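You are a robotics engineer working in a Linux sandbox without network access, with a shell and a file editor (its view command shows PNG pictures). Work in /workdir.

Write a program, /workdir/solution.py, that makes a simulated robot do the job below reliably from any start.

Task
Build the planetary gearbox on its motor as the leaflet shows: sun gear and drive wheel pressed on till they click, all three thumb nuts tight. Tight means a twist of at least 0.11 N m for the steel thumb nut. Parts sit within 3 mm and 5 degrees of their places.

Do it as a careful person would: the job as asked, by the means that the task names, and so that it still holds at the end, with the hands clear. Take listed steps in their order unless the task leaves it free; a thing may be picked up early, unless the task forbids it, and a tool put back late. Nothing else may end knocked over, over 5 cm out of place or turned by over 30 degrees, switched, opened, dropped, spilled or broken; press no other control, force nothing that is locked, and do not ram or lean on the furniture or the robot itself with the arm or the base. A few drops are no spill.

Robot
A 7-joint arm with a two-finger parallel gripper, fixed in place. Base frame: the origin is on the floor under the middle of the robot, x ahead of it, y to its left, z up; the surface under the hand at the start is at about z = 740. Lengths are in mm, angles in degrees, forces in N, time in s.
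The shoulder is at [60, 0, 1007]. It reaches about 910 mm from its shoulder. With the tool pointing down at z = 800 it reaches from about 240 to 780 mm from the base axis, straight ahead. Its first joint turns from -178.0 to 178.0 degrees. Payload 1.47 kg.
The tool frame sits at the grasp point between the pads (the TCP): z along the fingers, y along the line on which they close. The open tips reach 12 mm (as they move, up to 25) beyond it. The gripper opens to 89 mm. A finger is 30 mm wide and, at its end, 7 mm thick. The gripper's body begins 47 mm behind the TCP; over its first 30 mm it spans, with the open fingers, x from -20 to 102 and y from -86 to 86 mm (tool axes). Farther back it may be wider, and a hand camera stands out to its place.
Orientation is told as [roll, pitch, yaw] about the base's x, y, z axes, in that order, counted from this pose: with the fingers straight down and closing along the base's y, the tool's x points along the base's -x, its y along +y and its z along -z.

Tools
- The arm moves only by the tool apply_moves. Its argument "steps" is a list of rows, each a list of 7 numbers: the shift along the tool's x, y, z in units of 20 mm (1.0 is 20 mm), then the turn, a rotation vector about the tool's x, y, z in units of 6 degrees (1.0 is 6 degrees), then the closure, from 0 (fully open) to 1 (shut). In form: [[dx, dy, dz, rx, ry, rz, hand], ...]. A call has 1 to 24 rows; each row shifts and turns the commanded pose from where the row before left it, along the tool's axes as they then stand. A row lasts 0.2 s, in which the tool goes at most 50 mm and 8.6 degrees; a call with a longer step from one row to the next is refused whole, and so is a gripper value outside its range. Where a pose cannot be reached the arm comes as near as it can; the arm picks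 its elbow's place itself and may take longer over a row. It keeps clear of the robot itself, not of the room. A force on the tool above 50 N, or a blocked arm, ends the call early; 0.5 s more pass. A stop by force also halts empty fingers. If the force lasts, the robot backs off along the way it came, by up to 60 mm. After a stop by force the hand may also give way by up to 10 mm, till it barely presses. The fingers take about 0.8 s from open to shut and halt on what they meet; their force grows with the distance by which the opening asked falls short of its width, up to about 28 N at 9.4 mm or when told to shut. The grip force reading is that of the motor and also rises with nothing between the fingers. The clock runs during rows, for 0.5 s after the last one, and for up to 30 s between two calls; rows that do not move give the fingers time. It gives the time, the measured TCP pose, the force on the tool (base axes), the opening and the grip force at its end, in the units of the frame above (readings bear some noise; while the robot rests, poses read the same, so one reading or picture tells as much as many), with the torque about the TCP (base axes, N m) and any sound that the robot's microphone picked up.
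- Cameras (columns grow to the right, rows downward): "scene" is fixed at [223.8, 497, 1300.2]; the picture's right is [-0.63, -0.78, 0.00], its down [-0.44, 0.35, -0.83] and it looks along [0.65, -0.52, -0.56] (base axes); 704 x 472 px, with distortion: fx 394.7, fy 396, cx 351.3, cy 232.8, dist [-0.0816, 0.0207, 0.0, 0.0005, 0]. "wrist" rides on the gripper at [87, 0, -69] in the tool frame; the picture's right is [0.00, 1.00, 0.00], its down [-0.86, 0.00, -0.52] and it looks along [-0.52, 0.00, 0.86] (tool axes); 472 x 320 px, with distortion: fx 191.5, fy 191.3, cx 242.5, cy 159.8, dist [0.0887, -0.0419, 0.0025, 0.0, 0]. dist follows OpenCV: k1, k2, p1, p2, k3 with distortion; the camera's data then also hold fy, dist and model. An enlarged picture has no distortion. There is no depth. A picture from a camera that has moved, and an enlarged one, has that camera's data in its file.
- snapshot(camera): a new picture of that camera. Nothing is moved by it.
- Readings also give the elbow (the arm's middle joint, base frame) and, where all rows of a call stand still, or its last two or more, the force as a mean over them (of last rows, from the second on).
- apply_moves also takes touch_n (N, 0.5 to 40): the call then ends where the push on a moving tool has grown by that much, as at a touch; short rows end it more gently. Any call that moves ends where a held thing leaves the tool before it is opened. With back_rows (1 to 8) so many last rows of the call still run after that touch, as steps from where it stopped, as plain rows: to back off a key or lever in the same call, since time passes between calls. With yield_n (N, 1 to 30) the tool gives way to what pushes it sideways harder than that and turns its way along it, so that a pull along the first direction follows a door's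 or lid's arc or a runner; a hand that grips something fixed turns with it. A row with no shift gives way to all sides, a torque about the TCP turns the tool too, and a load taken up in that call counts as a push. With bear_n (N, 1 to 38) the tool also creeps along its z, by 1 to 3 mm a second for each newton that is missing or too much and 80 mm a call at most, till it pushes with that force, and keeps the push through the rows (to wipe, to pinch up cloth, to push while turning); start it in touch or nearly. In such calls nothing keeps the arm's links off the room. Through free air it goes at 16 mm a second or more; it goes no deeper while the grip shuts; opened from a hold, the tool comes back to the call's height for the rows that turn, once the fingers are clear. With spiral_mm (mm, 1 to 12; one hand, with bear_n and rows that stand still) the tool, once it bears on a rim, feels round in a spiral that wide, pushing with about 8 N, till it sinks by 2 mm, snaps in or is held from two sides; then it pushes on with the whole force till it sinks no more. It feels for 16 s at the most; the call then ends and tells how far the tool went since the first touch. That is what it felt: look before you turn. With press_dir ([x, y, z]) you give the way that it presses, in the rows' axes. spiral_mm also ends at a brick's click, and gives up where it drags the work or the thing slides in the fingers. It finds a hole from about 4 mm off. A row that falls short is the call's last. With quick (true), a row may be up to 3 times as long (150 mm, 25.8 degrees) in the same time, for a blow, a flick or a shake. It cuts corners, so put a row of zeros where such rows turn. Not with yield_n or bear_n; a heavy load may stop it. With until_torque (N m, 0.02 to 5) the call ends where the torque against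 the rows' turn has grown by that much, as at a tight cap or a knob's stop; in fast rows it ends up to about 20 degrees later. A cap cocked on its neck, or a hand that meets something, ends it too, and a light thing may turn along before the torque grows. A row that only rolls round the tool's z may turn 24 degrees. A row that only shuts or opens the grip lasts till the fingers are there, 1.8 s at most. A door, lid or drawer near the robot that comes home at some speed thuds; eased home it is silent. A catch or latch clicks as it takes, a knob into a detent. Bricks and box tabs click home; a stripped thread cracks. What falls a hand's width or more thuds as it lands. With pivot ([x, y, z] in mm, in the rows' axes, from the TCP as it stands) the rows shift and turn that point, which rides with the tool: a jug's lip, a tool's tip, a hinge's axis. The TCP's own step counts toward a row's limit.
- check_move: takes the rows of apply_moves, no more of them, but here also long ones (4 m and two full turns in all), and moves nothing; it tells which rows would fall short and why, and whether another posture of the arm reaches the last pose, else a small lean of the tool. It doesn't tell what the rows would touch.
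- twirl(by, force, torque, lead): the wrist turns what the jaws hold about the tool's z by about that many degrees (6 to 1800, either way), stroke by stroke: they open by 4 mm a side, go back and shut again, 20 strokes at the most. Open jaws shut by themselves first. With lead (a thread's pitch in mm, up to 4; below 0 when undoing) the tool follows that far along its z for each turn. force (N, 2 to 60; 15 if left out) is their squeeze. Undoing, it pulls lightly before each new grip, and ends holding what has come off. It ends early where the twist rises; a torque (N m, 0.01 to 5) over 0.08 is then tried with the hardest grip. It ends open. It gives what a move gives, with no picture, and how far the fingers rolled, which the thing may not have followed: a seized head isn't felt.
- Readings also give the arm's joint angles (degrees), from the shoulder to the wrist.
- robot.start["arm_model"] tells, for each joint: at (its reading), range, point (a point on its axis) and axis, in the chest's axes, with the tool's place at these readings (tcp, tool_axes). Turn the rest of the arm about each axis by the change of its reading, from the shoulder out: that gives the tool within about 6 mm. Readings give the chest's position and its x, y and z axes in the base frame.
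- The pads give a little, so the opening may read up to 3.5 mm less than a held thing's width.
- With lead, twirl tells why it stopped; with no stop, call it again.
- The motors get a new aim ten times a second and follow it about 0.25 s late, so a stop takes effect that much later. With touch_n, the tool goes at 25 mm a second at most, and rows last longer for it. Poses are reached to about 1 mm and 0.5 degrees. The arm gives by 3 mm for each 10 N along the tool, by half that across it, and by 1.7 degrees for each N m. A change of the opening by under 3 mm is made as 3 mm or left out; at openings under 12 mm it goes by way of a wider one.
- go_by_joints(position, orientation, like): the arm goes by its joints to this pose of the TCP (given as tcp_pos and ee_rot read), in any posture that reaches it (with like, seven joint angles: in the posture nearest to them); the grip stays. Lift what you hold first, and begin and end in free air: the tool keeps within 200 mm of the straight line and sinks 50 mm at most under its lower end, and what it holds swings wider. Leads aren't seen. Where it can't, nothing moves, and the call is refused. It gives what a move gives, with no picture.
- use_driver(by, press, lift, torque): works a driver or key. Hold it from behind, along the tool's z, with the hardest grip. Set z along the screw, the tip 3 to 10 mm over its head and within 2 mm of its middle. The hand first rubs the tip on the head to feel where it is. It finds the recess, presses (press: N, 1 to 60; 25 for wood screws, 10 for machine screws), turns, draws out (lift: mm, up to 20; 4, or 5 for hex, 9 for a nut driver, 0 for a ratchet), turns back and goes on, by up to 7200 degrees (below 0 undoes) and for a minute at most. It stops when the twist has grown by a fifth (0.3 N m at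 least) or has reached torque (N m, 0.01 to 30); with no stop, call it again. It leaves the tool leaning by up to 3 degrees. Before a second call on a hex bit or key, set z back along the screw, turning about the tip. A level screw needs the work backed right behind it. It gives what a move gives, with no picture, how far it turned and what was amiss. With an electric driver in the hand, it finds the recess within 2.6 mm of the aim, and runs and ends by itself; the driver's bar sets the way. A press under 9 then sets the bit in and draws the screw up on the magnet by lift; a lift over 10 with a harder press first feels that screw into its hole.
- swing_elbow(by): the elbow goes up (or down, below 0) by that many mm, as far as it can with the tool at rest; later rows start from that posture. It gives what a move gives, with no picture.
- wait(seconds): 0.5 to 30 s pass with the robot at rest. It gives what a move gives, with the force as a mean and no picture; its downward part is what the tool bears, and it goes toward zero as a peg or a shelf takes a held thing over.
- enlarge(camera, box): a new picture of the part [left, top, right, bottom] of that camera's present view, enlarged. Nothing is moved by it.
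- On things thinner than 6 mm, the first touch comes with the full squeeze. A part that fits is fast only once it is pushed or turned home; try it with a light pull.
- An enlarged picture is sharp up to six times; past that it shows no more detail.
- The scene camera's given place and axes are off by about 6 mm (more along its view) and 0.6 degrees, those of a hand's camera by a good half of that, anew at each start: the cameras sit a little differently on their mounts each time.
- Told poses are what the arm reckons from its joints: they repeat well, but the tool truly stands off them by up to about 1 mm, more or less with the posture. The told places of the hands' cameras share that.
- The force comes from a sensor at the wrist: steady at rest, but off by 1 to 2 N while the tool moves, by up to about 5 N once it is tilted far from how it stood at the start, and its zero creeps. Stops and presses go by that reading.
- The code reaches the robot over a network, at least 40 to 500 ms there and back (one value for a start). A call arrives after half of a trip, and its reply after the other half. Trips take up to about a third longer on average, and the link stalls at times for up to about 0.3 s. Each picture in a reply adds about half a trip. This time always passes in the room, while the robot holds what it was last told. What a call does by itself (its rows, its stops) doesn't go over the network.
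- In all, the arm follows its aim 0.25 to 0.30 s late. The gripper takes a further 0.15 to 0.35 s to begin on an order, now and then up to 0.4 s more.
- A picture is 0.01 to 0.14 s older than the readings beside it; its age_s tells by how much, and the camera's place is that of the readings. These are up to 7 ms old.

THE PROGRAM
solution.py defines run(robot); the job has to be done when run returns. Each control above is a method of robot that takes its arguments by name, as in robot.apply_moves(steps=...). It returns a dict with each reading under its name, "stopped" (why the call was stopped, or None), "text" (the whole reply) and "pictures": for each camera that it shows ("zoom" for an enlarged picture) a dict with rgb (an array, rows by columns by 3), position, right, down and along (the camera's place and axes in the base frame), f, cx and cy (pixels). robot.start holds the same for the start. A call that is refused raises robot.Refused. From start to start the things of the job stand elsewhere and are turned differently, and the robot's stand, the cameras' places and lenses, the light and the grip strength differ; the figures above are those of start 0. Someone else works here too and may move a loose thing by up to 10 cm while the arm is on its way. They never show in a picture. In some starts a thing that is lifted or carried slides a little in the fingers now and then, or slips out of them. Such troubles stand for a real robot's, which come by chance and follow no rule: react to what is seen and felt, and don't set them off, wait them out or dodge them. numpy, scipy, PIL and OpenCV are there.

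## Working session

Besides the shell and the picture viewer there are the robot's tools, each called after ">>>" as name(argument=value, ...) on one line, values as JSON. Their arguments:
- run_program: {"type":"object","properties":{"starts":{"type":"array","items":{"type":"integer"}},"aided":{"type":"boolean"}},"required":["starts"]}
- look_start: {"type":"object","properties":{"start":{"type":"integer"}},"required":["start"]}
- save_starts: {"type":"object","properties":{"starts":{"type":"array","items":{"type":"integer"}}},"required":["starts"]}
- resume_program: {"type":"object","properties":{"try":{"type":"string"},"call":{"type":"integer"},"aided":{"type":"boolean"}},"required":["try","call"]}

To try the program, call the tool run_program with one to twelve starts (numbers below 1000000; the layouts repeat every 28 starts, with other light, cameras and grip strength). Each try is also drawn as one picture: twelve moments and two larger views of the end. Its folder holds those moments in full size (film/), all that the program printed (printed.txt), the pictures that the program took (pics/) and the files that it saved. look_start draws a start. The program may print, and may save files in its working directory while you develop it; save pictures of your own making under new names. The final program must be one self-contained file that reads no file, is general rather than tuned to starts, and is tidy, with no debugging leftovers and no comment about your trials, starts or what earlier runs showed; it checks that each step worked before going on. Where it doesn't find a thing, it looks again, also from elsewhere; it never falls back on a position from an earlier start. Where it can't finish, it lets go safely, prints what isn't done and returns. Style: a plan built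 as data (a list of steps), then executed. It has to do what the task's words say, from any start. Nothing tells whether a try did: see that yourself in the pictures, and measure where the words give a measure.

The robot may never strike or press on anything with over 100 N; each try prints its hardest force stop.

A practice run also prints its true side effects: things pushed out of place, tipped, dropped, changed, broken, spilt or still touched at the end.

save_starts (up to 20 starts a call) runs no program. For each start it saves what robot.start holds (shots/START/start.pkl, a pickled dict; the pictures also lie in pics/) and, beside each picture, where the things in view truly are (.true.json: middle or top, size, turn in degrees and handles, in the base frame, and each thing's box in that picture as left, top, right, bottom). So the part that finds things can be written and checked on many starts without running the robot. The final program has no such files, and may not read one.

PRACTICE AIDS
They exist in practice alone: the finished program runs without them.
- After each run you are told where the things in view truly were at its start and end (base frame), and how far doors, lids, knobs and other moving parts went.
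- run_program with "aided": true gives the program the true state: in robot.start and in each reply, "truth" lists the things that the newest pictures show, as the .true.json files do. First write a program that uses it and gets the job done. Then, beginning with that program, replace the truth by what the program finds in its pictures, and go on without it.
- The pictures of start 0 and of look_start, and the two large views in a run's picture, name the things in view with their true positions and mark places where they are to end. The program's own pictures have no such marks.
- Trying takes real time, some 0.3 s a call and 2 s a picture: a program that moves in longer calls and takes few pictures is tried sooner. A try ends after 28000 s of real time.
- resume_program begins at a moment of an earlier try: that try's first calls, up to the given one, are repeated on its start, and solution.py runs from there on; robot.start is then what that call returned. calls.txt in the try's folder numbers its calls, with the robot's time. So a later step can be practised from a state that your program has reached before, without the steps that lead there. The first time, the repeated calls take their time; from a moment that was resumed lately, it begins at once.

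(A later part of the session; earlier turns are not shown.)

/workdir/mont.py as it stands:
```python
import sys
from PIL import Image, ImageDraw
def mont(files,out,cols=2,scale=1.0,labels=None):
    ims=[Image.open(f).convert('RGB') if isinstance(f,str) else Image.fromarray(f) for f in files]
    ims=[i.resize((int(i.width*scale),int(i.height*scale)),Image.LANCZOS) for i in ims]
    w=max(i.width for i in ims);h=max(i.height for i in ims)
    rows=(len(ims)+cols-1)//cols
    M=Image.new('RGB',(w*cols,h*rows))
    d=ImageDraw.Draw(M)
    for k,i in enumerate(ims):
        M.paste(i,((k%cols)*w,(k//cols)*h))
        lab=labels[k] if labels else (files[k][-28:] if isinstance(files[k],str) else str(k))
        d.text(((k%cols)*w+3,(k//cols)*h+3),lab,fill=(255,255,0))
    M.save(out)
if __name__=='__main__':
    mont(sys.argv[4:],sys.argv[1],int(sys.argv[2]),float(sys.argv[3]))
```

```bash
cd /workdir; cat src/g_build.py
```

```text
# ---------------------------------------------------------------------------------------------- the builder

PICK_HOVER = 45.0
SEAT_HOVER = 25.0
CARRY_HEIGHT = 44.0
APPROACH_SLACK = 10.0
RELEASE_SLACK = 5.0
LEAST_CLEARANCE = 1.0
LEAST_SPARE_REACH = 9.0
SEAT_TOLERANCE = 1.5
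PRESS_FORCES = (24.0, 34.0)
THREAD_PITCH = 1.0
STROKE_LIMIT = 150.0
TWISTS = (0.16, 0.145, 0.13, 0.12)      # N m; the later ones are for fingers that slip before the first


@dataclass
class Grasp:
    """A way to hold a part; `direct` tells that the part can be put in that way."""
    grip: Grip
    turn: float
    tilt: float = 0.0
    direct: bool = True

    def tool(self, part):
        """The tool's pose for a part at this pose.  Tilted fingers hold it with their lower, rounded corner."""
        corner = (CORNER_RADIUS - 15 if self.tilt else self.grip.shift, 0, tip_length(self.grip.width) - CORNER_RADIUS)
        return part @ tool_pose((0, 0, self.grip.tips + CORNER_RADIUS), self.turn, self.tilt) @ pose(np.negative(corner))


def symmetries(shape):
    return np.arange(0, 360, shape.period or 360)


class Builder:
    def __init__(self, robot):
        self.robot = robot
        self.arm = Arm(robot)
        self.camera = Camera(robot, self.arm)
        self.bench = Bench(self.arm, self.camera)
        self.held = None        # the part in the hand, with its pose in the tool's frame

    def prepare(self, plan):
        arm, bench = self.arm, self.bench
        azimuth = arm.azimuth(arm.pose[:3, 3])
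        azimuth -= 20 * np.sign(azimuth)
        arm.unwind(bench.stations(azimuth)[0])
        bench.survey([MOTOR] + [step.shape for step in plan], azimuth)
        if not bench.of_kind(MOTOR):
            raise Trouble("the motor was not found")
        bench.calibrate()

    # ------------------------------------------------------------------------------------- choosing grasps

    def in_range(self, tool):
        above = raised(tool, self.bench.table + TRAVEL_HEIGHT - tool[2, 3])
        return (abs(self.arm.wrist_turn(tool)) < WRIST_LIMIT
                and min(self.arm.spare_reach(tool), self.arm.spare_reach(above)) > LEAST_SPARE_REACH)

    def pick_room(self, grasp, part):
        """The clearance of the hand as it takes a part from the table."""
        bench, tool = self.bench, grasp.tool(part.pose)
        if not self.in_range(tool):
            return -np.inf
        wide, narrow = hand_at(grasp.grip.width + APPROACH_SLACK), hand_at(grasp.grip.width + 3)
        others = [thing for thing in bench.things if thing is not part] + bench.built
        own = min(bench.clearance(tool, hand, [part]) for hand in (wide, narrow))
        room = min(bench.clearance(tool, wide, others) - 2, bench.leaflet_clearance(tool, wide, part))
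        return room if own > 0.9 else min(room, own - 1)

    def seat_room(self, step, tool):
        """The clearance of the hand as it puts a part in and lets go."""
        if not self.in_range(tool):
            return -np.inf
        return min(self.bench.clearance(tool, hand_at(step.grip.width + slack), [self.bench.motor] + self.bench.built)
                   for slack in (0, RELEASE_SLACK))

    def merit(self, room, tool):
        return min(room, 6.0) - (self.arm.wrist_turn(tool) / 110) ** 2 - 100 * (room < LEAST_CLEARANCE)

    def seat_of(self, step, guide=None):
        motor = self.bench.motor.pose
        guide = motor if guide is None else guide
        return upright((*guide[:2, 3], motor[2, 3]), yaw_of(guide)) @ step.seat

    def best_seating(self, step, holding):
        """Of the equal ways to seat a part, the best as (merit, yaw); `holding` is the tool's pose in the part's frame."""
        tools = [(self.seat_of(step) @ upright(yaw=yaw) @ holding, yaw) for yaw in np.arange(0, 360, step.shape.period or 15)]
        return max((self.merit(self.seat_room(step, tool), tool), yaw) for tool, yaw in tools)

    def choose_grasp(self, step, part):
        """The best grasp in which the part can be put in; else one in which it can be moved to a better place."""
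        options = []
        for turn in step.grip.turns:
            seating = self.best_seating(step, Grasp(step.grip, turn).tool(np.eye(4)))[0] if step.shape.period else 0
            for yaw in symmetries(step.shape):
                grasp = Grasp(step.grip, turn + yaw)
                options.append((min(seating, 0) + self.merit(self.pick_room(grasp, part), grasp.tool(part.pose)), grasp))
        merit, grasp = max(options, key=lambda option: option[0])
        if merit > -50:
            return grasp
        grips = [replace(step.grip, shift=0.0)] + [replace(step.grip, tips=step.shape.height - 7)] * (step.shape is RING)
        for tilt in (0, 12, 20, 28, 35, 42, 48):
            grasps = [Grasp(grip, turn, tilt, False) for grip in grips for turn in range(0, 360, 5)]
            options = [(self.merit(self.pick_room(grasp, part), grasp.tool(part.pose)), grasp) for grasp in grasps]
            merit, grasp = max(options, key=lambda option: option[0])
            if merit > -50:
                return grasp
        raise Trouble(f"the {part.shape.name} lies where the hand cannot take it")

    # ------------------------------------------------------------------------------------------ fetching

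    def next_part(self, shape, azimuth):
        """The loose part of this kind that is known best; it is looked for if none is known."""
        for offset in (0, 19, -10):
            if not self.bench.of_kind(shape):
                self.bench.survey([shape], azimuth + offset)
        if not self.bench.of_kind(shape):
            raise Trouble(f"no {shape.name} was found")
        return self.bench.of_kind(shape)[0]

    def fetch(self, step):
        """Takes the step's part from the table, so that it can be put in."""
        arm, bench, camera = self.arm, self.bench, self.camera
        azimuth = arm.azimuth(bench.motor.pose[:3, 3])
        for _ in range(10):
            part = self.next_part(step.shape, azimuth)
            place = part.pose[:3, 3] * (1, 1, 0) + (0, 0, bench.table)
            azimuth, part.pose = arm.azimuth(place), upright(place, yaw_of(part.pose))
            grasp = self.choose_grasp(step, part)
            arm.set_opening(grasp.grip.width + APPROACH_SLACK)
            bench.travel(raised(grasp.tool(part.pose), PICK_HOVER))
            view = camera.aim_at(place + (0, 0, part.shape.height / 2), part.shape.radius + 14)
            arm.aim = camera.tool_at(view.told)
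            seen = search(view, part.shape, place, 10, [camera.fingers(view)])
            if not seen or seen.quality < GOOD_FIT:
                bench.things.remove(part)
                continue
            expected, part.pose = part.pose, turned_near(seen.pose, yaw_of(part.pose), part.shape.period)
            if apart(expected, part.pose) > 4 or self.pick_room(grasp, part) < 0 or not self.take(part, grasp):
                continue
            bench.things.remove(part)
            if grasp.direct:
                return
            self.set_down(grasp)
        raise Trouble(f"the {step.shape.name} could not be taken")

    def take(self, part, grasp):
        """Goes down to the part and grips it; tells whether that worked."""
        arm, tool = self.arm, grasp.tool(part.pose)
        way = arm.line(raised(tool, 2), step=5) + arm.line(tool, step=1, start=raised(tool, 2))
        if not arm.follow(way, touch_n=4) and arm.pose[2, 3] > tool[2, 3] + 0.3:
            arm.follow(arm.line(raised(arm.aim, tool[2, 3] - arm.pose[2, 3]), step=0.5), touch_n=4)
        if arm.pose[2, 3] < tool[2, 3] + 1.5 and self.look_at_held(part) > GOOD_FIT:
            arm.grip(0, rest=1)
            if abs(arm.opening - grasp.grip.width + 1) < 3:
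                arm.held_width = arm.opening
                self.look_at_held(part)
                return True
        self.let_go(grasp.grip.width + APPROACH_SLACK, PICK_HOVER)
        return False

    def look_at_held(self, standing=None):
        """Measures how the part sits between the pads, and tells how well it shows.

        `standing` is the part as it was seen before, if it has not been lifted since.
        """
        if standing:
            self.held = Found(standing.shape, inverse(self.arm.pose) @ standing.pose)
        held, camera = self.held, self.camera
        view = camera.aim_at(transform(self.arm.pose @ held.pose, (0, 0, held.shape.height / 2)), held.shape.radius + 8)
        tool = camera.tool_at(view.told)
        guess = standing.pose if standing else tool @ held.pose
        seen = fit(view, held.shape, guess, [camera.fingers(view)], (2, 1.5, 0.02), (0.02, 0.02, 5), yaw_of(tool) - yaw_of(guess))
        held.pose = inverse(tool) @ seen.pose
        return seen.quality

    def carry(self, target):
        """Takes the held part to the target: slowly and low, as long as the motor is not in the way."""
        arm, bench, held = self.arm, self.bench, self.held

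        def lifted(tool, underside):
            return raised(tool, underside - (tool @ held.pose)[2, 3])

        def beside_motor(tool):
            return apart(tool, bench.motor.pose) > MOTOR.radius + max(held.shape.radius, 30) + 5

        start, end = (lifted(tool, bench.table + CARRY_HEIGHT) for tool in (arm.aim, arm.placed(target[:3, 3], arm.aim)))
        way = arm.swing(end, start, step=18)
        low = [start] + list(takewhile(beside_motor, way))
        turned = arm.placed(low[-1][:3, 3], target)
        height = max(lifted(target, bench.stack_top + 7)[2, 3], target[2, 3]) if len(low) <= len(way) else turned[2, 3]
        up, over = (raised(tool, height - tool[2, 3]) for tool in (turned, target))
        arm.go(arm.line(start, step=15) + low[1:] + arm.swing(turned, low[-1]) + arm.line(up, start=turned) + [up]
               + arm.swing(over, up, step=25) + arm.line(target, step=15, start=over))

    def set_down(self, grasp):
        """Puts the held part on a free place of the table."""
        arm, bench, held = self.arm, self.bench, self.held
        spot = bench.free_spot(arm.pose[:3, 3])
        parts = [Found(held.shape, upright(spot, yaw)) for yaw in range(0, 360, 10)]
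        part = max(parts, key=lambda part: self.merit(self.pick_room(grasp, part), grasp.tool(part.pose)))
        tool = part.pose @ inverse(held.pose)
        self.carry(raised(tool, 10))
        arm.follow(arm.line(raised(tool, -4), step=1.5), touch_n=3)
        self.let_go(grasp.grip.width + APPROACH_SLACK, PICK_HOVER)
        bench.things.append(part)

    def let_go(self, opening, rise):
        self.arm.grip(opening, rest=1)
        self.held = None
        self.arm.follow(self.arm.line(raised(self.arm.aim, rise), step=12), rest=1)
        self.arm.aim = self.arm.pose

    # ---------------------------------------------------------------------------------------- putting in

    def blockers(self, view, but=None):
        things = [self.bench.motor] + self.bench.built
        held = [(self.held.shape, self.camera.tool_at(view.told) @ self.held.pose)] if self.held else []
        return [self.camera.fingers(view)] + held + [(thing.shape, thing.pose) for thing in things if thing is not but]

    def measure(self, thing, **options):
        """Where the motor or a part on it shows now."""
        view = self.camera.aim_at(transform(thing.pose, (0, 0, thing.shape.height / 2)), min(thing.shape.radius + 8, 54))
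        return fit(view, thing.shape, thing.pose, self.blockers(view, thing), **options)

    def put_in(self, step):
        """Takes the held part to its seat and slides it on; gives the seat."""
        arm, bench = self.arm, self.bench
        guide = next(thing for thing in [bench.motor] + bench.built if thing.shape is step.guide)
        spin = upright(yaw=self.best_seating(step, inverse(self.held.pose))[1])
        seat = self.seat_of(step, guide.pose) @ spin
        hover = max(step.entry + SEAT_HOVER, bench.stack_top + 7 - seat[2, 3])
        self.carry(raised(seat, hover) @ inverse(self.held.pose))
        for _ in range(3):
            self.look_at_held()
            seen = self.measure(guide)
            arm.aim = self.camera.tool_at(seen.view.told)
            seat = self.seat_of(step, seen.pose) @ spin
            arm.go(arm.line(raised(seat, step.entry + 4) @ inverse(self.held.pose), step=10))
            if self.slide_on(step, seat):
                return seat
            arm.go(arm.line(raised(arm.aim, hover - self.gap(seat)), step=10))
        raise Trouble(f"the {step.shape.name} would not go on")

    def gap(self, seat):
        """How high the held part is over its seat."""
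        return (self.arm.pose @ self.held.pose)[2, 3] - seat[2, 3]

    def lower(self, step, seat):
        """Lowers the held part till it touches; gives the gap that is left."""
        depth = self.gap(seat) - step.stop + 3 * (step.finish != "drop_in")
        self.arm.follow(self.arm.line(raised(self.arm.aim, -depth), step=1.5), touch_n=5)
        return self.gap(seat)

    def slide_on(self, step, seat):
        """Lowers the held part, and feels round where it is held up; tells whether it is on."""
        arm = self.arm
        deep = step.stop + SEAT_TOLERANCE
        for _ in range(3):
            if self.lower(step, seat) < deep:
                break
            gap = self.gap(seat)
            arm.follow([], rest=6, bear_n=8, spiral_mm=2.5)
            if not deep < self.gap(seat) < gap - 1.5:
                break
        return self.gap(seat) < max(deep, step.entry - 5)

    # ---------------------------------------------------------------------------------------- taking home

    def settle(self, step, seat):
        """Leaves a part that slides home by itself."""
        self.let_go(step.grip.width + RELEASE_SLACK, PICK_HOVER)
        return True

    drop_in = settle

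    def press(self, step, seat):
        """Lets go of the part and presses it on; tells whether it clicked."""
        arm = self.arm
        self.let_go(step.grip.width + RELEASE_SLACK, step.shape.height + 5)
        for force in PRESS_FORCES:
            if not arm.clicked:
                self.push(step, seat, force)
        arm.go(arm.line(raised(arm.aim, PICK_HOVER - step.shape.height - 5)))
        return arm.clicked

    def push(self, step, seat, force):
        """Pushes on the part's top with the finger tips."""
        arm = self.arm
        tool = Grasp(step.push, yaw_of(arm.aim) - yaw_of(seat)).tool(seat)
        arm.grip(step.push.width)
        arm.go(arm.line(raised(tool, step.stop + 5), step=10))
        arm.follow(arm.line(raised(tool, -3), step=1.5), touch_n=4)
        arm.follow([], rest=12, bear_n=force)
        arm.follow(arm.line(raised(arm.aim, 0.7 * force + 8), step=8), rest=1)
        arm.aim = arm.pose

    def screw(self, step, seat):
        """Turns the held nut down its stud, stroke by stroke; tells whether it took the twist."""
        arm, opening = self.arm, step.grip.width + RELEASE_SLACK
        gap, twists, tight = self.gap(seat), list(TWISTS), False
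        self.held, arm.held_width = None, 0.0
        down = False
        for _ in range(18):
            bearing_on = raised(arm.aim, -0.8)
            if not down:
                by = arm.wrist_turn(arm.aim) + STROKE_LIMIT
                down = bool(arm.follow([arm.aim, bearing_on] + arm.roll(by, 23.5, bearing_on), until_torque=0.07))
                gap = max(0.0, gap - THREAD_PITCH * by / 360)
            elif arm.follow(arm.roll(72, 3), until_torque=twists.pop(0)):
                arm.follow(arm.roll(6, 2))
                tight = True
                break
            elif not twists:
                break
            else:
                down = False
            arm.grip(opening)
            back = arm.roll(arm.wrist_turn(arm.aim) - STROKE_LIMIT * (not down), 23.5)
            ready = tool_pose(seat[:3, 3] + (0, 0, gap + step.grip.tips + tip_length(step.grip.width)), yaw_of(back[-1]))
            arm.follow(back + [ready])
            arm.grip(0)
        self.let_go(opening, PICK_HOVER)
        return tight

    # ------------------------------------------------------------------------------------------ the steps

    def inspect(self, step, seat):
        """The step's part as it shows on its seat or over it, or None."""
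        self.arm.grip(60)
        seen = self.measure(Found(step.shape, seat), shift=(0.3, 0.3, 3), widths=(2, 1.2, 0.7, 0.4, 0.3, 0.3))
        return seen if seen.quality > GOOD_FIT else None

    def perform(self, step):
        arm, bench = self.arm, self.bench
        for _ in range(5):
            try:
                self.fetch(step)
                arm.clicked = False
                seat = self.put_in(step)
                secured = getattr(self, step.finish)(step, seat)
            except Dropped:
                self.after_drop(step)
                continue
            part = self.inspect(step, seat)
            if not part or not secured or abs(part.pose[2, 3] - seat[2, 3]) > SEAT_TOLERANCE:
                raise Trouble(f"the {step.shape.name} is not home")
            bench.built.append(Found(step.shape, seat))
            return
        raise Trouble(f"the {step.shape.name} kept slipping out")

    def after_drop(self, step):
        self.let_go(FULL_OPENING, 30)

    def retire(self):
        """Lets go of what is held and takes the hand clear."""
        self.bench.travel(self.bench.stations(self.arm.azimuth(self.arm.aim[:3, 3]))[0])


@cache
def hand_at(opening):
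    return Hand(opening)
```

```bash
cd /workdir; cat hook.py m3.py t3.py t8.py; ls runs
```

```text
"""Dev-only logging around gb."""
import gb, pickle, time, json, numpy as np, cv2, sys, os
from gb import *
LOG=[];N=[0];T0=time.time()
def f1(a,n=1): return '['+' '.join(f'{x:.{n}f}' for x in np.ravel(a))+']'
STD=('stopped','text','clock','tcp_pos','ee_rot','ft_force','wrist_torque','gripper_width','grasp_force','joint angles','elbow',"joints allow a turn about the tool's z of",'chest position','chest axes','truth','pictures','mean force')
class Spy:
    def __init__(s,robot): s.r=robot;s.start=robot.start;s.Refused=robot.Refused;s.n=0;s.truth=None;s.log=open('log.txt','w',buffering=1)
    def __getattr__(s,name):
        def call(**kw):
            s.n+=1
            try: r=getattr(s.r,name)(**kw)
            except s.r.Refused as e: say(f'#{s.n} {name} REFUSED {e}');raise
            if r.get('truth'): s.truth=r['truth']
            if 'tcp_pos' in r:
                k={a:b for a,b in kw.items() if a not in('steps','position','orientation','like')}
                ex={a:b for a,b in r.items() if a not in STD and not a.startswith('stop')}
                say(f"#{s.n} t{r['clock']:.0f} {name.replace('apply_moves','mv')}{len(kw.get('steps',[])) or ''} {k or ''} P{f1(r['tcp_pos'])} R{f1(r['ee_rot'])} F{f1(r.get('mean force',r['ft_force']))} T{f1(r['wrist_torque'],2)} w{r['gripper_width']} g{r['grasp_force']} J3 {r['joint angles'][2]:.0f} {'STOP '+r['stopped'].replace('the force on the tool changed by as much as was asked','touch').split('; the commanded')[0].replace('stopped in ','') if r['stopped'] else ''} {ex or ''}")
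            elif name=='check_move': say(f"#{s.n} check {r['text']}")
            return r
        return call
SPY=[None];RAW={}
def say(*a): print(*a,file=SPY[0].log if SPY[0] else sys.stdout)
def overlay(view,shape,where,blockers=(),k=1,im=None):
    if im is None: im=cv2.resize((view.image**2).round().astype(np.uint8),None,fx=k,fy=k,interpolation=cv2.INTER_CUBIC)
    s=Sight(view,shape,lambda n:inverse(view.camera)@where,list(blockers));m=s.match(None,0.4)
    ok=(np.abs(s.misfit(None,m))<0.15+0.5/m[4])&(m[3]>0.1)
    for u,o in zip(view.pixels(transform(where,m[0])),ok):
        cv2.circle(im,tuple(int(round(((v+.5)*k-.5)*16)) for v in u),9,(0,255,0) if o else (255,0,255),-1,cv2.LINE_AA,4)
    return im
def spy(robot,pictures=True):
    s=SPY[0]=Spy(robot);os.makedirs('v',exist_ok=True)
    enl=Camera.enlarge
    def enlarge(self,box):
        v=enl(self,box);v.id=s.n;self.last=v
        if pictures: pickle.dump(dict(rgb=(v.image**2).round().astype(np.uint8),told=v.told,camera=v.camera,f=v.focal,c=v.centre,tool=self.tool_at(v.told),aim=self.arm.aim,w=self.arm.opening),open(f'v/{s.n:04d}.pkl','wb'))
        return v
    Camera.enlarge=enlarge
    fit0=RAW['fit']=gb.fit;search0=gb.search;depth=[0]
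    def report(tag,views,shape,r,blockers,guess=None):
        if r is None: say(f'   {tag} {shape.name} v{[v.id for v in views]} none');return
        say(f'   {tag} {shape.name} v{[v.id for v in views]} {f1(r.pose[:3,3],2)} yaw {yaw_of(r.pose):.1f} lean {lean_of(r.pose):.1f} q {r.quality:.2f}'+('' if guess is None else f' d{f1(r.pose[:3,3]-guess[:3,3],2)} {wrap(yaw_of(r.pose)-yaw_of(guess)):.1f}'))
        LOG.append(dict(tag=tag,ids=[v.id for v in views],shape=shape.name,pose=r.pose,q=r.quality,blockers=[(b.name if isinstance(b,Shape) else b.opening,w) for b,w in blockers]))
        pickle.dump(LOG,open('fits.pkl','wb'))
    def fit(view,shape,guess,blockers=(),*a,**k):
        r=fit0(view,shape,guess,blockers,*a,**k)
        if not depth[0]: report('fit',[view],shape,r,blockers,guess)
        return r
    def search(view,shape,position,reach,blockers=(),*a,**k):
        depth[0]+=1
        try: r=search0(view,shape,position,reach,blockers,*a,**k)
        finally: depth[0]-=1
        report('search',[view],shape,r,blockers);return r
    gb.fit=fit;gb.search=search
    return s
def loadview(run,i):
    d=pickle.load(open(f'{run}/v/{i:04d}.pkl','rb'))
    t=d['told'];v=View(dict(rgb=d['rgb'],f=d['f'],cx=d['c'][0],cy=d['c'][1],right=t[:3,0],down=t[:3,1],along=t[:3,2],position=t[:3,3]),d['camera'])
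    v.camera=d['camera'];v.id=i;v.tool=d['tool'];v.w=d['w'];return v
def layout(start):
    th={}
    for s in (start%28,):
        for c in['scene','wrist']:
            for t in json.load(open(f'/workdir/shots/{s}/pics/000_{c}.true.json'))['things']: th[(t['name'],tuple(t['centre']))]=t
    return list(th.values())

def checkpoint(B,k):
    r=B.robot;B.robot=B.arm.robot=B.camera.robot=None
    for t in B.bench.things+B.bench.built: t.view=None
    B.camera.last=None
    if B.held: B.held.view=None
    rd=B.arm.reading;B.arm.reading={a:b for a,b in rd.items() if a!='pictures'};B.camera.lens=dict(B.camera.lens)
    pickle.dump(B,open(f'ck_{k}.pkl','wb'));B.robot=B.arm.robot=B.camera.robot=r
    say(f'=== CHECKPOINT {k} after call {r.n}')
def restore(robot,path,n=0):
    B=pickle.load(open(path,'rb'));B.robot=B.arm.robot=B.camera.robot=robot;robot.n=n
    S={s.name:s for s in KINDS}
    for t in B.bench.things+B.bench.built+[B.held]*bool(B.held): t.shape=S[t.shape.name]
    return B
def evidence(robot,name=None):
    for c in ('scene','wrist'):
        r=robot.snapshot(camera=c)
        say('TRUTH',c,[(t['name'],t['centre'],t['yaw'],t['tilt']) for t in r.get('truth',[]) if (name is None or t['name'].endswith(name))])
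def watch():
    look=Builder.look_at_held
    def look_at_held(self,standing=None):
        before=inverse(self.arm.pose)@standing.pose if standing else self.held.pose.copy();q=look(self,standing);h=self.held;h.quality=q
        d=h.pose[:3,3]-before[:3,3]
        tool=self.camera.tool_at(self.camera.last.told);guess=tool@h.pose;view=self.camera.last
        free=RAW['fit'](view,h.shape,guess,[self.camera.fingers(view)],(3,1,3),(0.5,5,5),yaw_of(tool)-yaw_of(guess),widths=(2,1.2,.7,.4,.3,.3))
        f=inverse(tool)@free.pose
        say('HELD' if not standing else 'GRIP' if self.arm.held_width else 'OPEN',h.shape.name,f1(h.pose[:3,3],2),'d',f1(d,2),'q %.2f'%h.quality,'free',f1(f[:3,3]-h.pose[:3,3],2),'lean %.1f q %.2f'%(lean_of(free.pose),free.quality))
        tr=[t for t in (SPY[0].truth or []) if t['name'].endswith(h.shape.name) and np.linalg.norm(np.array(t['centre'])-guess[:3,3])<40]
        if tr: say('   true',f1(np.array(tr[0]['centre'])-transform(guess,(0,0,h.shape.height/2))),'tilt',tr[0]['tilt'])
        return q
    Builder.look_at_held=look_at_held
    drop=Builder.after_drop
    def after_drop(self,step):
        u=(self.arm.pose@self.held.pose) if self.held else self.arm.pose
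        say('DROP',step.shape.name,f1(u[:3,3]),'from motor %.0f'%apart(u,self.bench.motor.pose));print('DROP',step.shape.name,'%.0f'%apart(u,self.bench.motor.pose))
        drop(self,step);evidence(self.robot,step.shape.name)
    Builder.after_drop=after_drop
    low=Builder.lower
    def lower(self,step,seat):
        r=low(self,step,seat);say('GAP',step.shape.name,'%.2f'%r);return r
    Builder.lower=lower
import glob,re,pickle,sys
from hook import *
import dataclasses
data=[]
for run in sorted(glob.glob('runs/016_*'))[::1]:
    F=pickle.load(open(run+'/fits.pkl','rb'))
    fs=[f for f in F if f['shape']=='planet gear' and f['pose'][2,3]<745 and len(f['blockers'])==1 and f['q']>0.55]
    for f in fs[:6]:
        data.append((loadview(run,f['ids'][0]),f['pose'],[(Hand(b),w) for b,w in f['blockers']]))
print(len(data))
def score(rims,zt=10,solid=17.9,k=1):
    sh=dataclasses.replace(PLANET,rims=rims,outlines=[tooth_outline(zt)])
    return np.mean([RAW['fit'](v,sh,p,b,(2,2,0.02),widths=(0.7,0.4,0.3)).quality for v,p,b in data[::k]])
RAW['fit']=gb.fit
print('now',score(PLANET.rims,k=2))
for z in (17.4,17.7,18.0,18.3):
    print(z,[ '%.3f'%score([(r1,z),(r2,z)],k=2) for r1,r2 in ((2.65,5.2),(2.9,5.2),(2.9,5.35),(2.75,5.35),(3.05,5.35))])
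import sys,pickle,numpy as np
from hook import *
from mont import mont
run=sys.argv[1]; k=float(sys.argv[2]); ids=[int(a) for a in sys.argv[3:]]
F=pickle.load(open(run+'/fits.pkl','rb'));S={s.name:s for s in KINDS}
ims=[];lab=[]
for i in ids:
    fs=[f for f in F if f['ids']==[abs(i)]]
    v=loadview(run,abs(i))
    if fs and i>0:
        f=max(fs,key=lambda f:f['q'])
        bl=[(S[b] if isinstance(b,str) else Hand(b),w) for b,w in f['blockers']]
        ims.append(overlay(v,S.get(f['shape']) or getattr(gb,'GEARS'),f['pose'],bl,k=k));lab.append(f"{i} {f['shape']} {f['q']:.2f}")
    else:
        ims.append(cv2.resize((v.image**2).astype(np.uint8),None,fx=k,fy=k,interpolation=cv2.INTER_CUBIC));lab.append(str(i))
mont(ims,'tmp/o.png',cols=3 if k<1.3 else 2,labels=lab)
# offline feasibility of grasps over all layouts
import pickle,time,sys
from hook import *
NAMES={s.name:s for s in KINDS};NAMES['filament drive wheel']=WHEEL
class R: pass
rng=np.random.default_rng(0)
MOT={0:(597,101),11:(697,47),20:(695,-50),17:(646,102),16:(596,0),3:(695,-50),7:(647,50),26:(596,0),4:(596,150),1:(596,100),15:(149,-546)}
for s in MOT:
    r=R();r.start=pickle.load(open(f'shots/{s}/start.pkl','rb'))
    B=Builder(r);b=B.bench
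    b.things=[Found(MOTOR,upright((*MOT[s],787.8),-90 if s==15 else 0))]
    for t in layout(s):
        if t['name'] in NAMES: b.things.append(Found(NAMES[t['name']],upright((*t['centre'][:2],740),rng.uniform(0,360) if NAMES[t['name']].period else 0)))
    b.places=[t.pose[:2,3] for t in b.things];out=[];t0=time.time()
    for st in PLAN:
        if not b.of_kind(st.shape): continue
        p=b.of_kind(st.shape)[0]
        try:
            g=B.choose_grasp(st,p)
            m,y=B.best_seating(st,Grasp(st.grip,g.turn if g.direct else st.grip.turns[0]).tool(np.eye(4)))
            tool=B.seat_of(st)@upright(yaw=y)@Grasp(st.grip,g.turn if g.direct else st.grip.turns[0]).tool(np.eye(4))
            out.append(f"{st.shape.name[-9:]}:{'' if g.direct else 'RELAY%d '%g.tilt}{B.pick_room(g,p):.0f}/{B.seat_room(st,tool):.1f}")
        except Trouble as e: out.append(f'{st.shape.name} FAIL r{np.hypot(p.pose[0,3]-60,p.pose[1,3]):.0f}')
        b.things.remove(p);b.built.append(Found(st.shape,B.seat_of(st)))
    print(s,'%.1fs'%(time.time()-t0),' | '.join(out))
003_start0
004_start0
005_start0
006_start108
006_start11
006_start22
006_start47
007_start0
007_start110
007_start15
007_start20
007_start29
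007_start60
008_start0
008_start60
009_start0
009_start29
009_start60
010_start0
011_start0
012_start0
013_start0
014_start141
014_start142
014_start143
014_start144
014_start145
014_start146
014_start147
014_start148
014_start149
014_start150
014_start151
014_start152
015_start141
016_start153
016_start154
016_start155
016_start156
016_start157
016_start158
016_start159
016_start160
016_start161
016_start162
016_start163
016_start164
```

View /workdir/start0/pics/000_scene.png

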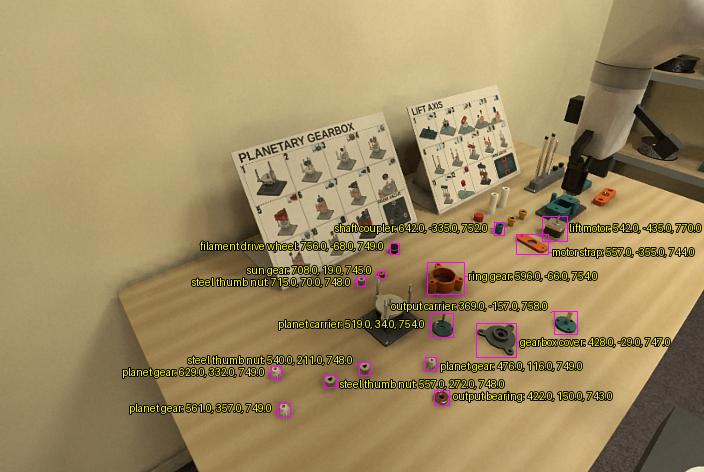

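```bash
cd /workdir; for s in 159 163; do echo == $s; grep -n -A3 "^DROP" runs/016_start$s/log.txt | cut -c1-330 | head -24; done; echo; grep -h "^DROP" runs/01[456]*/log.txt
```

```text
== 159
321:DROP output carrier [680.8 -10.8 784.9] from motor 116
322-#286 t379 mv2  P[680.9 -11.0 833.2] R[0.0 -0.1 176.4] F[0.4 0.1 -0.5] T[0.00 0.07 -0.02] w89.0 g0.1 J3 1  
323-#287 t380 mv4  P[680.4 -11.1 862.7] R[0.0 -0.1 176.4] F[0.5 0.2 -0.7] T[-0.03 0.08 -0.01] w89.0 g0.0 J3 1  
324-TRUTH scene [('output carrier', [686.0, -50.0, 758.0], 33.0, 0)]
--
365:DROP gearbox cover [702.0 -73.2 784.3] from motor 182
366-#322 t426 mv2  P[708.1 -73.5 817.1] R[-0.2 11.7 175.7] F[0.3 0.2 -0.1] T[-0.02 0.07 0.00] w89.0 g0.1 J3 1  
367-#323 t428 mv4  P[707.9 -73.2 847.1] R[-0.2 11.8 175.7] F[0.1 0.0 -0.5] T[0.01 0.03 0.00] w89.0 g0.0 J3 1  
368-TRUTH scene [('gearbox cover', [688.0, -79.0, 747.0], -176.0, 0)]
--
410:DROP output bearing [526.4 -140.5 783.8] from motor 269
411-#359 t480 mv2  P[526.7 -140.4 810.4] R[0.3 0.1 165.8] F[0.1 -0.0 -0.6] T[0.02 0.01 0.00] w89.0 g0.0 J3 0  
412-#360 t482 mv4  P[526.3 -140.4 840.3] R[0.3 0.1 165.8] F[0.0 0.1 -1.0] T[-0.03 0.02 -0.01] w89.0 g0.1 J3 0  
413-TRUTH scene [('output bearing', [517.0, -149.0, 743.0], -44.0, 0)]
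--
525:DROP steel thumb nut [747.4 221.7 783.7] from motor 157
526-#457 t680 mv2  P[750.4 222.8 820.2] R[-0.1 20.0 -163.0] F[0.1 -0.0 -0.6] T[0.01 0.00 0.01] w89.0 g0.0 J3 4  
527-#458 t682 mv4  P[750.4 222.9 850.5] R[-0.1 20.0 -163.0] F[0.1 -0.1 -0.7] T[0.05 0.00 0.02] w89.0 g0.1 J3 4  
528-TRUTH scene [('steel thumb nut', [719.0, 297.0, 748.0], 100.0, 0), ('steel thumb nut', [629.0, 131.0, 830.0], 44.0, 0), ('steel thumb nut', [784.0, 177.0, 748.0], -94.0, 180)]
== 163
190:DROP planet gear [648.8 157.0 783.7] from motor 107
191-#146 t162 mv2  P[648.8 157.4 820.6] R[-0.1 0.2 -170.3] F[-0.1 0.2 -0.4] T[-0.04 -0.01 0.00] w88.8 g0.1 J3 7  
192-#147 t164 mv4  P[648.2 157.0 850.8] R[-0.1 0.2 -170.3] F[-0.1 0.3 -0.4] T[-0.05 -0.01 -0.01] w88.8 g0.2 J3 7  
193-TRUTH scene [('planet gear', [650.0, 182.0, 749.0], 117.0, 0), ('planet gear', [547.0, 149.0, 749.0], -36.0, 0), ('planet gear', [662.0, 50.0, 801.0], 73.0, 0)]
--
257:DROP ring gear [526.0 23.2 784.4] from motor 124
258-#196 t230 mv2  P[526.6 31.5 822.0] R[-0.3 0.0 -90.0] F[0.1 0.1 -0.3] T[-0.02 0.04 -0.01] w88.8 g0.1 J3 13  
259-#197 t232 mv4  P[525.9 31.8 851.8] R[-0.3 0.0 -90.0] F[-0.1 0.4 -0.2] T[-0.07 -0.02 -0.01] w88.8 g0.2 J3 14  
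260-TRUTH scene [('ring gear', [512.0, 19.0, 755.0], -96.0, 0)]
--
412:DROP steel thumb nut [654.0 161.4 784.4] from motor 112
413-#308 t424 mv2  P[654.1 161.4 820.1] R[-0.1 -0.3 91.0] F[-0.1 -0.1 -0.4] T[0.00 0.00 -0.01] w88.8 g0.1 J3 -21  
414-#309 t425 mv4  P[654.4 161.9 849.6] R[-0.1 -0.4 90.9] F[-0.1 0.1 -0.7] T[-0.01 -0.01 0.00] w88.8 g0.1 J3 -22  
415-TRUTH scene [('steel thumb nut', [661.0, 156.0, 748.0], -135.0, 70), ('steel thumb nut', [614.0, 145.0, 748.0], -32.0, 0), ('steel thumb nut', [728.0, 324.0, 748.0], 173.0, 0)]

DROP planet carrier [456.0 88.7 783.8] from motor 191
DROP ring gear [546.0 208.8 800.6] from motor 120
DROP drive wheel [684.2 -223.6 784.9] from motor 335
DROP planet gear [280.9 -395.2 785.6] from motor 200
DROP ring gear [643.6 82.7 784.2] from motor 132
DROP output carrier [680.8 -10.8 784.9] from motor 116
DROP gearbox cover [702.0 -73.2 784.3] from motor 182
DROP output bearing [526.4 -140.5 783.8] from motor 269
DROP steel thumb nut [747.4 221.7 783.7] from motor 157
DROP planet gear [648.8 157.0 783.7] from motor 107
DROP ring gear [526.0 23.2 784.4] from motor 124
DROP steel thumb nut [654.0 161.4 784.4] from motor 112
```

```bash
cd /workdir; tail -32 runs/016_start164/log.txt | cut -c1-260; ls runs/016_start164 runs/016_start164/film
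```

```text
   search output bearing v[209] [488.68 103.20 739.83] yaw -0.0 lean 0.0 q 1.00
#210 t326 mv11 {'touch_n': 4} P[488.6 102.6 766.9] R[-0.1 0.0 -135.0] F[-0.1 -0.2 -0.6] T[0.03 -0.02 0.01] w31.5 g0.0 J3 13  
   fit output bearing v[211] [488.60 103.15 739.83] yaw -0.0 lean 0.0 q 1.00 d[-0.08 -0.05 0.00] -0.0
OPEN output bearing [0.87 -0.28 26.82] d [0.39 0.03 -0.25] q 1.00 free [0.57 0.01 -0.66] lean 0.4 q 1.00
   true [2.4 0.9 -0.3] tilt 0
#212 t328 mv2  P[488.6 102.6 767.1] R[0.1 0.4 -135.0] F[-0.2 0.0 -0.4] T[-0.02 -0.08 0.01] w22.0 g28.2 J3 13  
   fit output bearing v[213] [489.15 102.81 739.83] yaw -0.0 lean 0.0 q 0.98 d[0.47 -0.39 0.00] -0.0
GRIP output bearing [0.51 0.11 27.02] d [0.22 0.52 -0.25] q 0.98 free [0.60 -0.01 -0.68] lean 0.4 q 1.00
   true [1.9 0.2 0.7] tilt 1
#214 t334 mv24  P[530.8 102.8 898.1] R[-0.1 0.6 107.2] F[-0.2 -0.3 -0.6] T[0.04 -0.04 0.01] w22.0 g27.8 J3 2  
#215 t336 mv5  P[594.7 100.1 897.8] R[-0.1 0.6 105.5] F[-0.3 -0.0 -0.5] T[0.03 -0.11 0.01] w22.0 g27.8 J3 2  
   fit output bearing v[216] [594.52 99.20 870.81] yaw -119.5 lean 0.0 q 0.90 d[-0.01 -0.09 0.00] 0.0
HELD output bearing [0.59 0.14 27.03] d [0.08 0.03 0.00] q 0.90 free [-0.48 -0.02 0.43] lean 0.0 q 0.94
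   true [1.5 -0.2 0.7] tilt 1
   fit gearbox cover v[217] [595.39 99.83 816.43] yaw -119.8 lean 0.0 q 0.72 d[0.02 -0.40 0.00] -0.1
#218 t338 mv4  P[595.0 101.2 877.2] R[-0.1 0.1 105.0] F[-0.2 0.0 -0.6] T[0.01 -0.04 0.01] w22.0 g28.1 J3 2  
#219 t342 mv15 {'touch_n': 5} P[595.7 101.4 856.2] R[-0.1 0.1 105.0] F[-0.5 -0.1 -0.2] T[-0.01 -0.09 0.01] w22.0 g27.4 J3 2  
GAP output bearing 3.25
#220 t343 mv2  P[595.7 101.4 856.2] R[-0.1 0.1 105.0] F[-0.5 -0.0 -0.3] T[0.00 -0.08 0.01] w26.8 g0.0 J3 2  
#221 t345 mv5  P[595.6 100.9 900.7] R[-0.1 0.1 105.0] F[-0.6 0.1 -0.6] T[0.00 -0.10 0.01] w26.5 g0.1 J3 1  
#222 t346 mv1  P[595.7 100.9 900.9] R[-0.1 0.1 105.0] F[-0.6 0.1 -0.4] T[-0.01 -0.08 0.01] w59.5 g0.1 J3 1  
   fit output bearing v[223] [595.35 99.81 827.69] yaw -119.8 lean 0.0 q 0.50 d[-0.04 -0.02 1.77] -0.0
Traceback (most recent call last):
  File "solution.py", line 13, in run
    B.perform(st)
    ~~~~~~~~~^^^^
  File "/workdir/gb.py", line 1289, in perform
    raise Trouble(f"the {step.shape.name} is not home")
gb.Trouble: the output bearing is not home

TRUTH scene [('planet carrier', [597.0, 100.0, 802.0], -89.0, 0), ('planet gear', [590.0, 87.0, 801.0], 165.0, 0), ('planet gear', [589.0, 113.0, 801.0], 133.0, 0), ('planet gear', [612.0, 100.0, 801.0], -103.0, 0), ('ring gear', [593.0, 106.0, 803.0], 30.0, 0
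TRUTH wrist [('ring gear', [593.0, 106.0, 803.0], 30.0, 0), ('output carrier', [597.0, 100.0, 828.0], 31.0, 0), ('gearbox cover', [594.0, 94.0, 824.0], 150.0, 0), ('output bearing', [597.0, 100.0, 833.0], -7.0, 5), ('steel thumb nut', [438.0, -44.0, 748.0], 16
runs/016_start164:
calls.txt
ck_0.pkl
ck_1.pkl
ck_2.pkl
ck_3.pkl
ck_4.pkl
ck_5.pkl
ck_6.pkl
ck_7.pkl
ck_8.pkl
film
film.png
fits.pkl
log.txt
pics
printed.txt
solution.py
v

runs/016_start164/film:
00_0s.png
01_17s.png
02_40s.png
03_64s.png
04_91s.png
05_110s.png
06_142s.png
07_172s.png
08_218s.png
09_263s.png
10_328s.png
11_348s.png
```

```bash
cd /workdir; for s in 014_start141 015_start141 014_start145 014_start150 016_start159 016_start163; do echo == $s $(grep -c ^DROP runs/$s/log.txt); grep -A1 "^HELD" runs/$s/log.txt | grep -v "^--" | paste - - | cut -c1-170 | head -14; done; grep -c ^DROP runs/01[46]*/log.txt | tr '\n' ' ' | sed 's/runs\///g; s/\/log.txt//g'
```

```text
== 014_start141 0
HELD planet carrier [-5.37 0.01 24.89] d [0.49 0.01 -0.00] q 0.92 free [-1.14 0.04 0.84] lean 0.6 q 0.98	   true [-0.8 0.1 0.1] tilt 0
HELD planet carrier [-5.38 0.02 24.90] d [-0.00 0.01 0.00] q 0.89 free [-1.18 0.03 0.88] lean 0.6 q 0.95	   true [-0.6 -0.3 -0.8] tilt 0
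HELD sun gear [-11.32 -0.04 28.60] d [0.39 0.05 0.00] q 0.90 free [-2.67 0.10 2.31] lean 0.6 q 0.90	   true [0.4 -0.3 -0.7] tilt 0
HELD sun gear [-11.52 0.06 28.60] d [-0.20 0.11 -0.00] q 0.99 free [-2.19 0.05 1.99] lean 0.0 q 0.93	   true [0.4 0.5 -0.3] tilt 0
== 015_start141 2
HELD sun gear [-11.17 0.08 27.55] d [-0.07 0.09 0.00] q 0.97 free [-1.76 0.02 1.56] lean 0.6 q 0.94	   true [0.9 0.1 -0.2] tilt 0
HELD planet gear [-0.19 0.07 36.86] d [0.01 -0.18 0.00] q 0.65 free [-1.05 -0.44 0.61] lean 2.7 q 0.67	   true [0.6 0.0 -0.2] tilt 0
HELD planet gear [0.31 0.44 35.68] d [0.01 0.02 0.00] q 0.66 free [-0.65 -0.23 2.22] lean 3.9 q 0.72	   true [0.4 -0.1 -1.1] tilt 0
HELD planet gear [0.03 -0.43 36.40] d [0.15 -0.01 0.00] q 0.63 free [0.29 0.11 0.88] lean 3.8 q 0.72	   true [0.1 -0.3 -1.0] tilt 0
HELD ring gear [-9.13 0.20 38.25] d [-0.12 0.37 0.00] q 0.73 free [-0.49 -0.05 0.38] lean 0.4 q 0.66	   true [-3.9 -6.4 -0.2] tilt 0
HELD output carrier [0.62 0.16 48.29] d [-0.05 -0.06 -0.00] q 0.87 free [0.26 0.00 -0.32] lean 1.0 q 0.86	   true [-0.4 -0.1 -0.4] tilt 1
HELD gearbox cover [0.27 -0.05 32.15] d [0.01 0.00 0.00] q 0.65 free [-0.26 -0.00 0.27] lean 0.6 q 0.65	   true [-4.5 6.8 -0.0] tilt 0
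HELD output bearing [-0.10 0.08 27.18] d [-0.03 -0.00 -0.00] q 1.00 free [0.11 -0.01 -0.11] lean 0.4 q 1.00	   true [0.1 0.2 -0.5] tilt 1
HELD steel thumb nut [0.88 0.07 34.98] d [-0.03 -0.04 0.00] q 0.87 free [-0.21 0.02 0.38] lean 1.0 q 0.95	   true [0.2 -0.0 -0.4] tilt 1
HELD steel thumb nut [0.19 0.01 34.75] d [0.01 -0.07 0.00] q 0.83 free [-0.73 0.04 0.64] lean 0.0 q 0.94	   true [-0.0 0.3 -0.3] tilt 0
HELD steel thumb nut [0.75 0.07 35.12] d [-0.05 -0.02 0.00] q 0.92 free [-0.28 -0.02 0.45] lean 0.5 q 0.98	   true [0.2 -0.2 -0.3] tilt 0
HELD drive wheel [-0.01 0.01 33.48] d [-0.17 -0.05 -0.00] q 0.91 free [0.71 -0.04 -0.43] lean 3.0 q 0.93	   true [-0.0 -0.1 -0.2] tilt 1
== 014_start145 0
HELD planet carrier [-6.43 -0.07 25.92] d [-0.19 0.41 0.01] q 0.82 free [-0.80 0.11 0.68] lean 0.7 q 0.98	   true [-0.5 -0.6 -0.1] tilt 0
HELD planet carrier [-6.36 -0.10 25.92] d [0.07 -0.03 -0.00] q 0.82 free [-1.28 0.11 1.03] lean 0.8 q 0.94	   true [-1.0 -0.5 -0.1] tilt 1
HELD sun gear [-11.90 0.02 28.26] d [-0.28 0.27 0.00] q 0.98 free [-1.57 -0.04 1.50] lean 0.6 q 0.94	   true [0.2 -0.2 -0.3] tilt 0
HELD sun gear [-11.88 -0.07 28.26] d [0.02 -0.10 0.00] q 0.99 free [-1.64 0.01 1.51] lean 0.0 q 0.95	   true [-0.0 -0.5 -0.4] tilt 0
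== 014_start150 0
HELD planet carrier [-11.44 -0.13 24.77] d [-0.05 0.37 -0.01] q 0.94 free [-1.25 -0.04 0.88] lean 0.0 q 0.97	   true [-1.3 0.4 0.2] tilt 0
HELD planet carrier [-6.16 0.04 26.08] d [-0.77 -0.20 0.00] q 0.90 free [-0.70 -0.13 0.57] lean 0.6 q 0.99	   true [-1.0 1.1 0.4] tilt 0
HELD planet carrier [-5.97 0.04 26.08] d [0.19 0.00 0.00] q 0.80 free [-1.13 -0.10 0.85] lean 0.0 q 0.95	   true [-1.1 1.2 0.2] tilt 0
HELD sun gear [-12.40 -0.28 28.91] d [-0.57 0.24 -0.00] q 0.95 free [-1.93 -0.03 1.69] lean 0.0 q 0.90	   true [0.6 0.9 0.1] tilt 1
HELD sun gear [-12.44 -0.17 28.91] d [-0.04 0.11 0.00] q 0.96 free [-1.60 -0.02 1.37] lean 0.6 q 0.94	   true [0.6 1.3 -0.0] tilt 1
== 016_start159 4
HELD planet carrier [-5.85 0.05 24.48] d [-0.05 -0.03 0.00] q 0.80 free [-1.78 0.08 1.34] lean 0.8 q 0.98	   true [-2.0 -0.3 -0.4] tilt 0
HELD sun gear [-10.93 0.10 26.51] d [0.01 0.01 0.00] q 0.95 free [-1.33 0.04 1.20] lean 0.5 q 0.94	   true [0.2 -0.4 -0.7] tilt 0
HELD planet gear [0.54 -0.38 36.24] d [0.13 -0.14 -0.00] q 0.68 free [0.30 0.10 0.74] lean 3.4 q 0.72	   true [-0.8 -0.1 -0.4] tilt 0
HELD planet gear [0.28 -0.40 36.59] d [-0.02 0.10 0.00] q 0.65 free [-1.71 0.44 1.86] lean 1.3 q 0.76	   true [-1.0 0.2 -0.4] tilt 0
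HELD planet gear [-0.62 0.02 36.25] d [-0.93 -0.03 0.00] q 0.66 free [-1.16 0.01 2.18] lean 2.5 q 0.71	   true [-0.4 0.2 0.1] tilt 0
HELD ring gear [-9.33 0.20 38.33] d [-0.17 0.01 0.00] q 0.73 free [-0.61 0.03 0.40] lean 0.6 q 0.74	   true [-4.0 -6.5 0.3] tilt 0
HELD output carrier [0.53 0.02 48.34] d [-0.00 -0.02 0.00] q 0.82 free [-0.15 0.02 0.23] lean 0.0 q 0.81	   true [-1.0 0.0 -0.3] tilt 0
HELD gearbox cover [0.24 -0.22 31.28] d [-0.21 -0.39 0.01] q 0.53 free [-0.83 0.15 0.85] lean 0.0 q 0.67	   true [7.3 -0.5 -0.4] tilt 0
HELD output bearing [-0.11 0.07 27.45] d [-0.00 -0.05 0.00] q 0.85 free [-0.66 0.02 0.63] lean 0.2 q 0.87	   true [-0.5 -0.4 -1.1] tilt 0
HELD steel thumb nut [0.03 0.04 34.40] d [-0.15 -0.04 -0.00] q 0.83 free [-0.40 0.03 0.54] lean 0.0 q 0.88	   true [0.4 -1.0 -0.5] tilt 1
HELD steel thumb nut [0.81 0.09 35.12] d [-0.01 0.02 0.00] q 0.84 free [-0.88 -0.00 0.84] lean 0.6 q 0.87	   true [-0.0 -0.5 -0.2] tilt 0
== 016_start163 3
HELD planet carrier [-6.01 0.16 24.69] d [0.01 0.06 0.00] q 0.81 free [-1.03 -0.06 0.79] lean 0.4 q 0.95	   true [-0.4 0.0 0.0] tilt 0
HELD sun gear [-11.53 0.13 27.19] d [-0.08 0.08 0.00] q 0.99 free [-1.20 0.00 1.02] lean 0.8 q 0.97	   true [-0.2 -0.1 -0.1] tilt 0
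HELD planet gear [0.79 0.18 35.92] d [0.08 -0.12 -0.00] q 0.70 free [-0.94 -0.07 2.54] lean 3.9 q 0.85	   true [0.2 0.1 -0.6] tilt 0
HELD planet gear [1.07 0.09 35.87] d [0.83 0.25 0.00] q 0.66 free [-0.98 0.00 0.75] lean 0.9 q 0.70	   true [-0.2 0.6 -0.7] tilt 1
HELD planet gear [-0.31 0.45 36.82] d [-0.05 -0.00 -0.00] q 0.58 free [-0.57 -0.16 1.93] lean 3.8 q 0.66	   true [-0.4 0.8 -1.0] tilt 0
HELD ring gear [-9.56 0.23 38.26] d [0.36 -0.14 0.00] q 0.29 free [-1.95 -0.16 3.85] lean 1.1 q 0.42	   true [6.9 0.6 -3.8] tilt 4
HELD output carrier [1.28 0.20 48.16] d [0.79 0.04 0.00] q 0.75 free [-0.48 -0.03 0.95] lean 1.1 q 0.89	   true [-0.8 0.1 -1.6] tilt 0
HELD gearbox cover [1.01 -0.04 31.11] d [0.13 -0.15 0.00] q 0.70 free [-0.49 0.09 0.49] lean 0.7 q 0.72	   true [-3.3 -7.0 -0.7] tilt 0
HELD output bearing [-0.66 0.13 27.54] d [0.00 -0.02 0.00] q 0.91 free [-0.35 -0.02 0.31] lean 0.6 q 0.92	   true [0.1 -0.3 -0.4] tilt 0
HELD steel thumb nut [-0.21 0.02 35.00] d [0.02 -0.06 -0.00] q 0.87 free [-0.87 -0.00 0.57] lean 1.0 q 0.88	   true [0.2 0.2 0.1] tilt 1
HELD steel thumb nut [0.29 0.27 34.91] d [0.07 0.06 -0.00] q 0.84 free [-0.57 -0.04 0.49] lean 0.8 q 0.84	   true [0.1 0.5 -1.1] tilt 0
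014_start141:0 014_start142:0 014_start143:0 014_start144:0 014_start145:0 014_start146:1 014_start147:0 014_start148:0 014_start149:0 014_start150:0 014_start151:0 014_start152:0 016_start153:0 016_start154:0 016_start155:1 016_start156:0 016_start157:0 016_start158:1 016_start159:4 016_start160:0 016_start161:0 016_start162:0 016_start163:3 016_start164:0 
```

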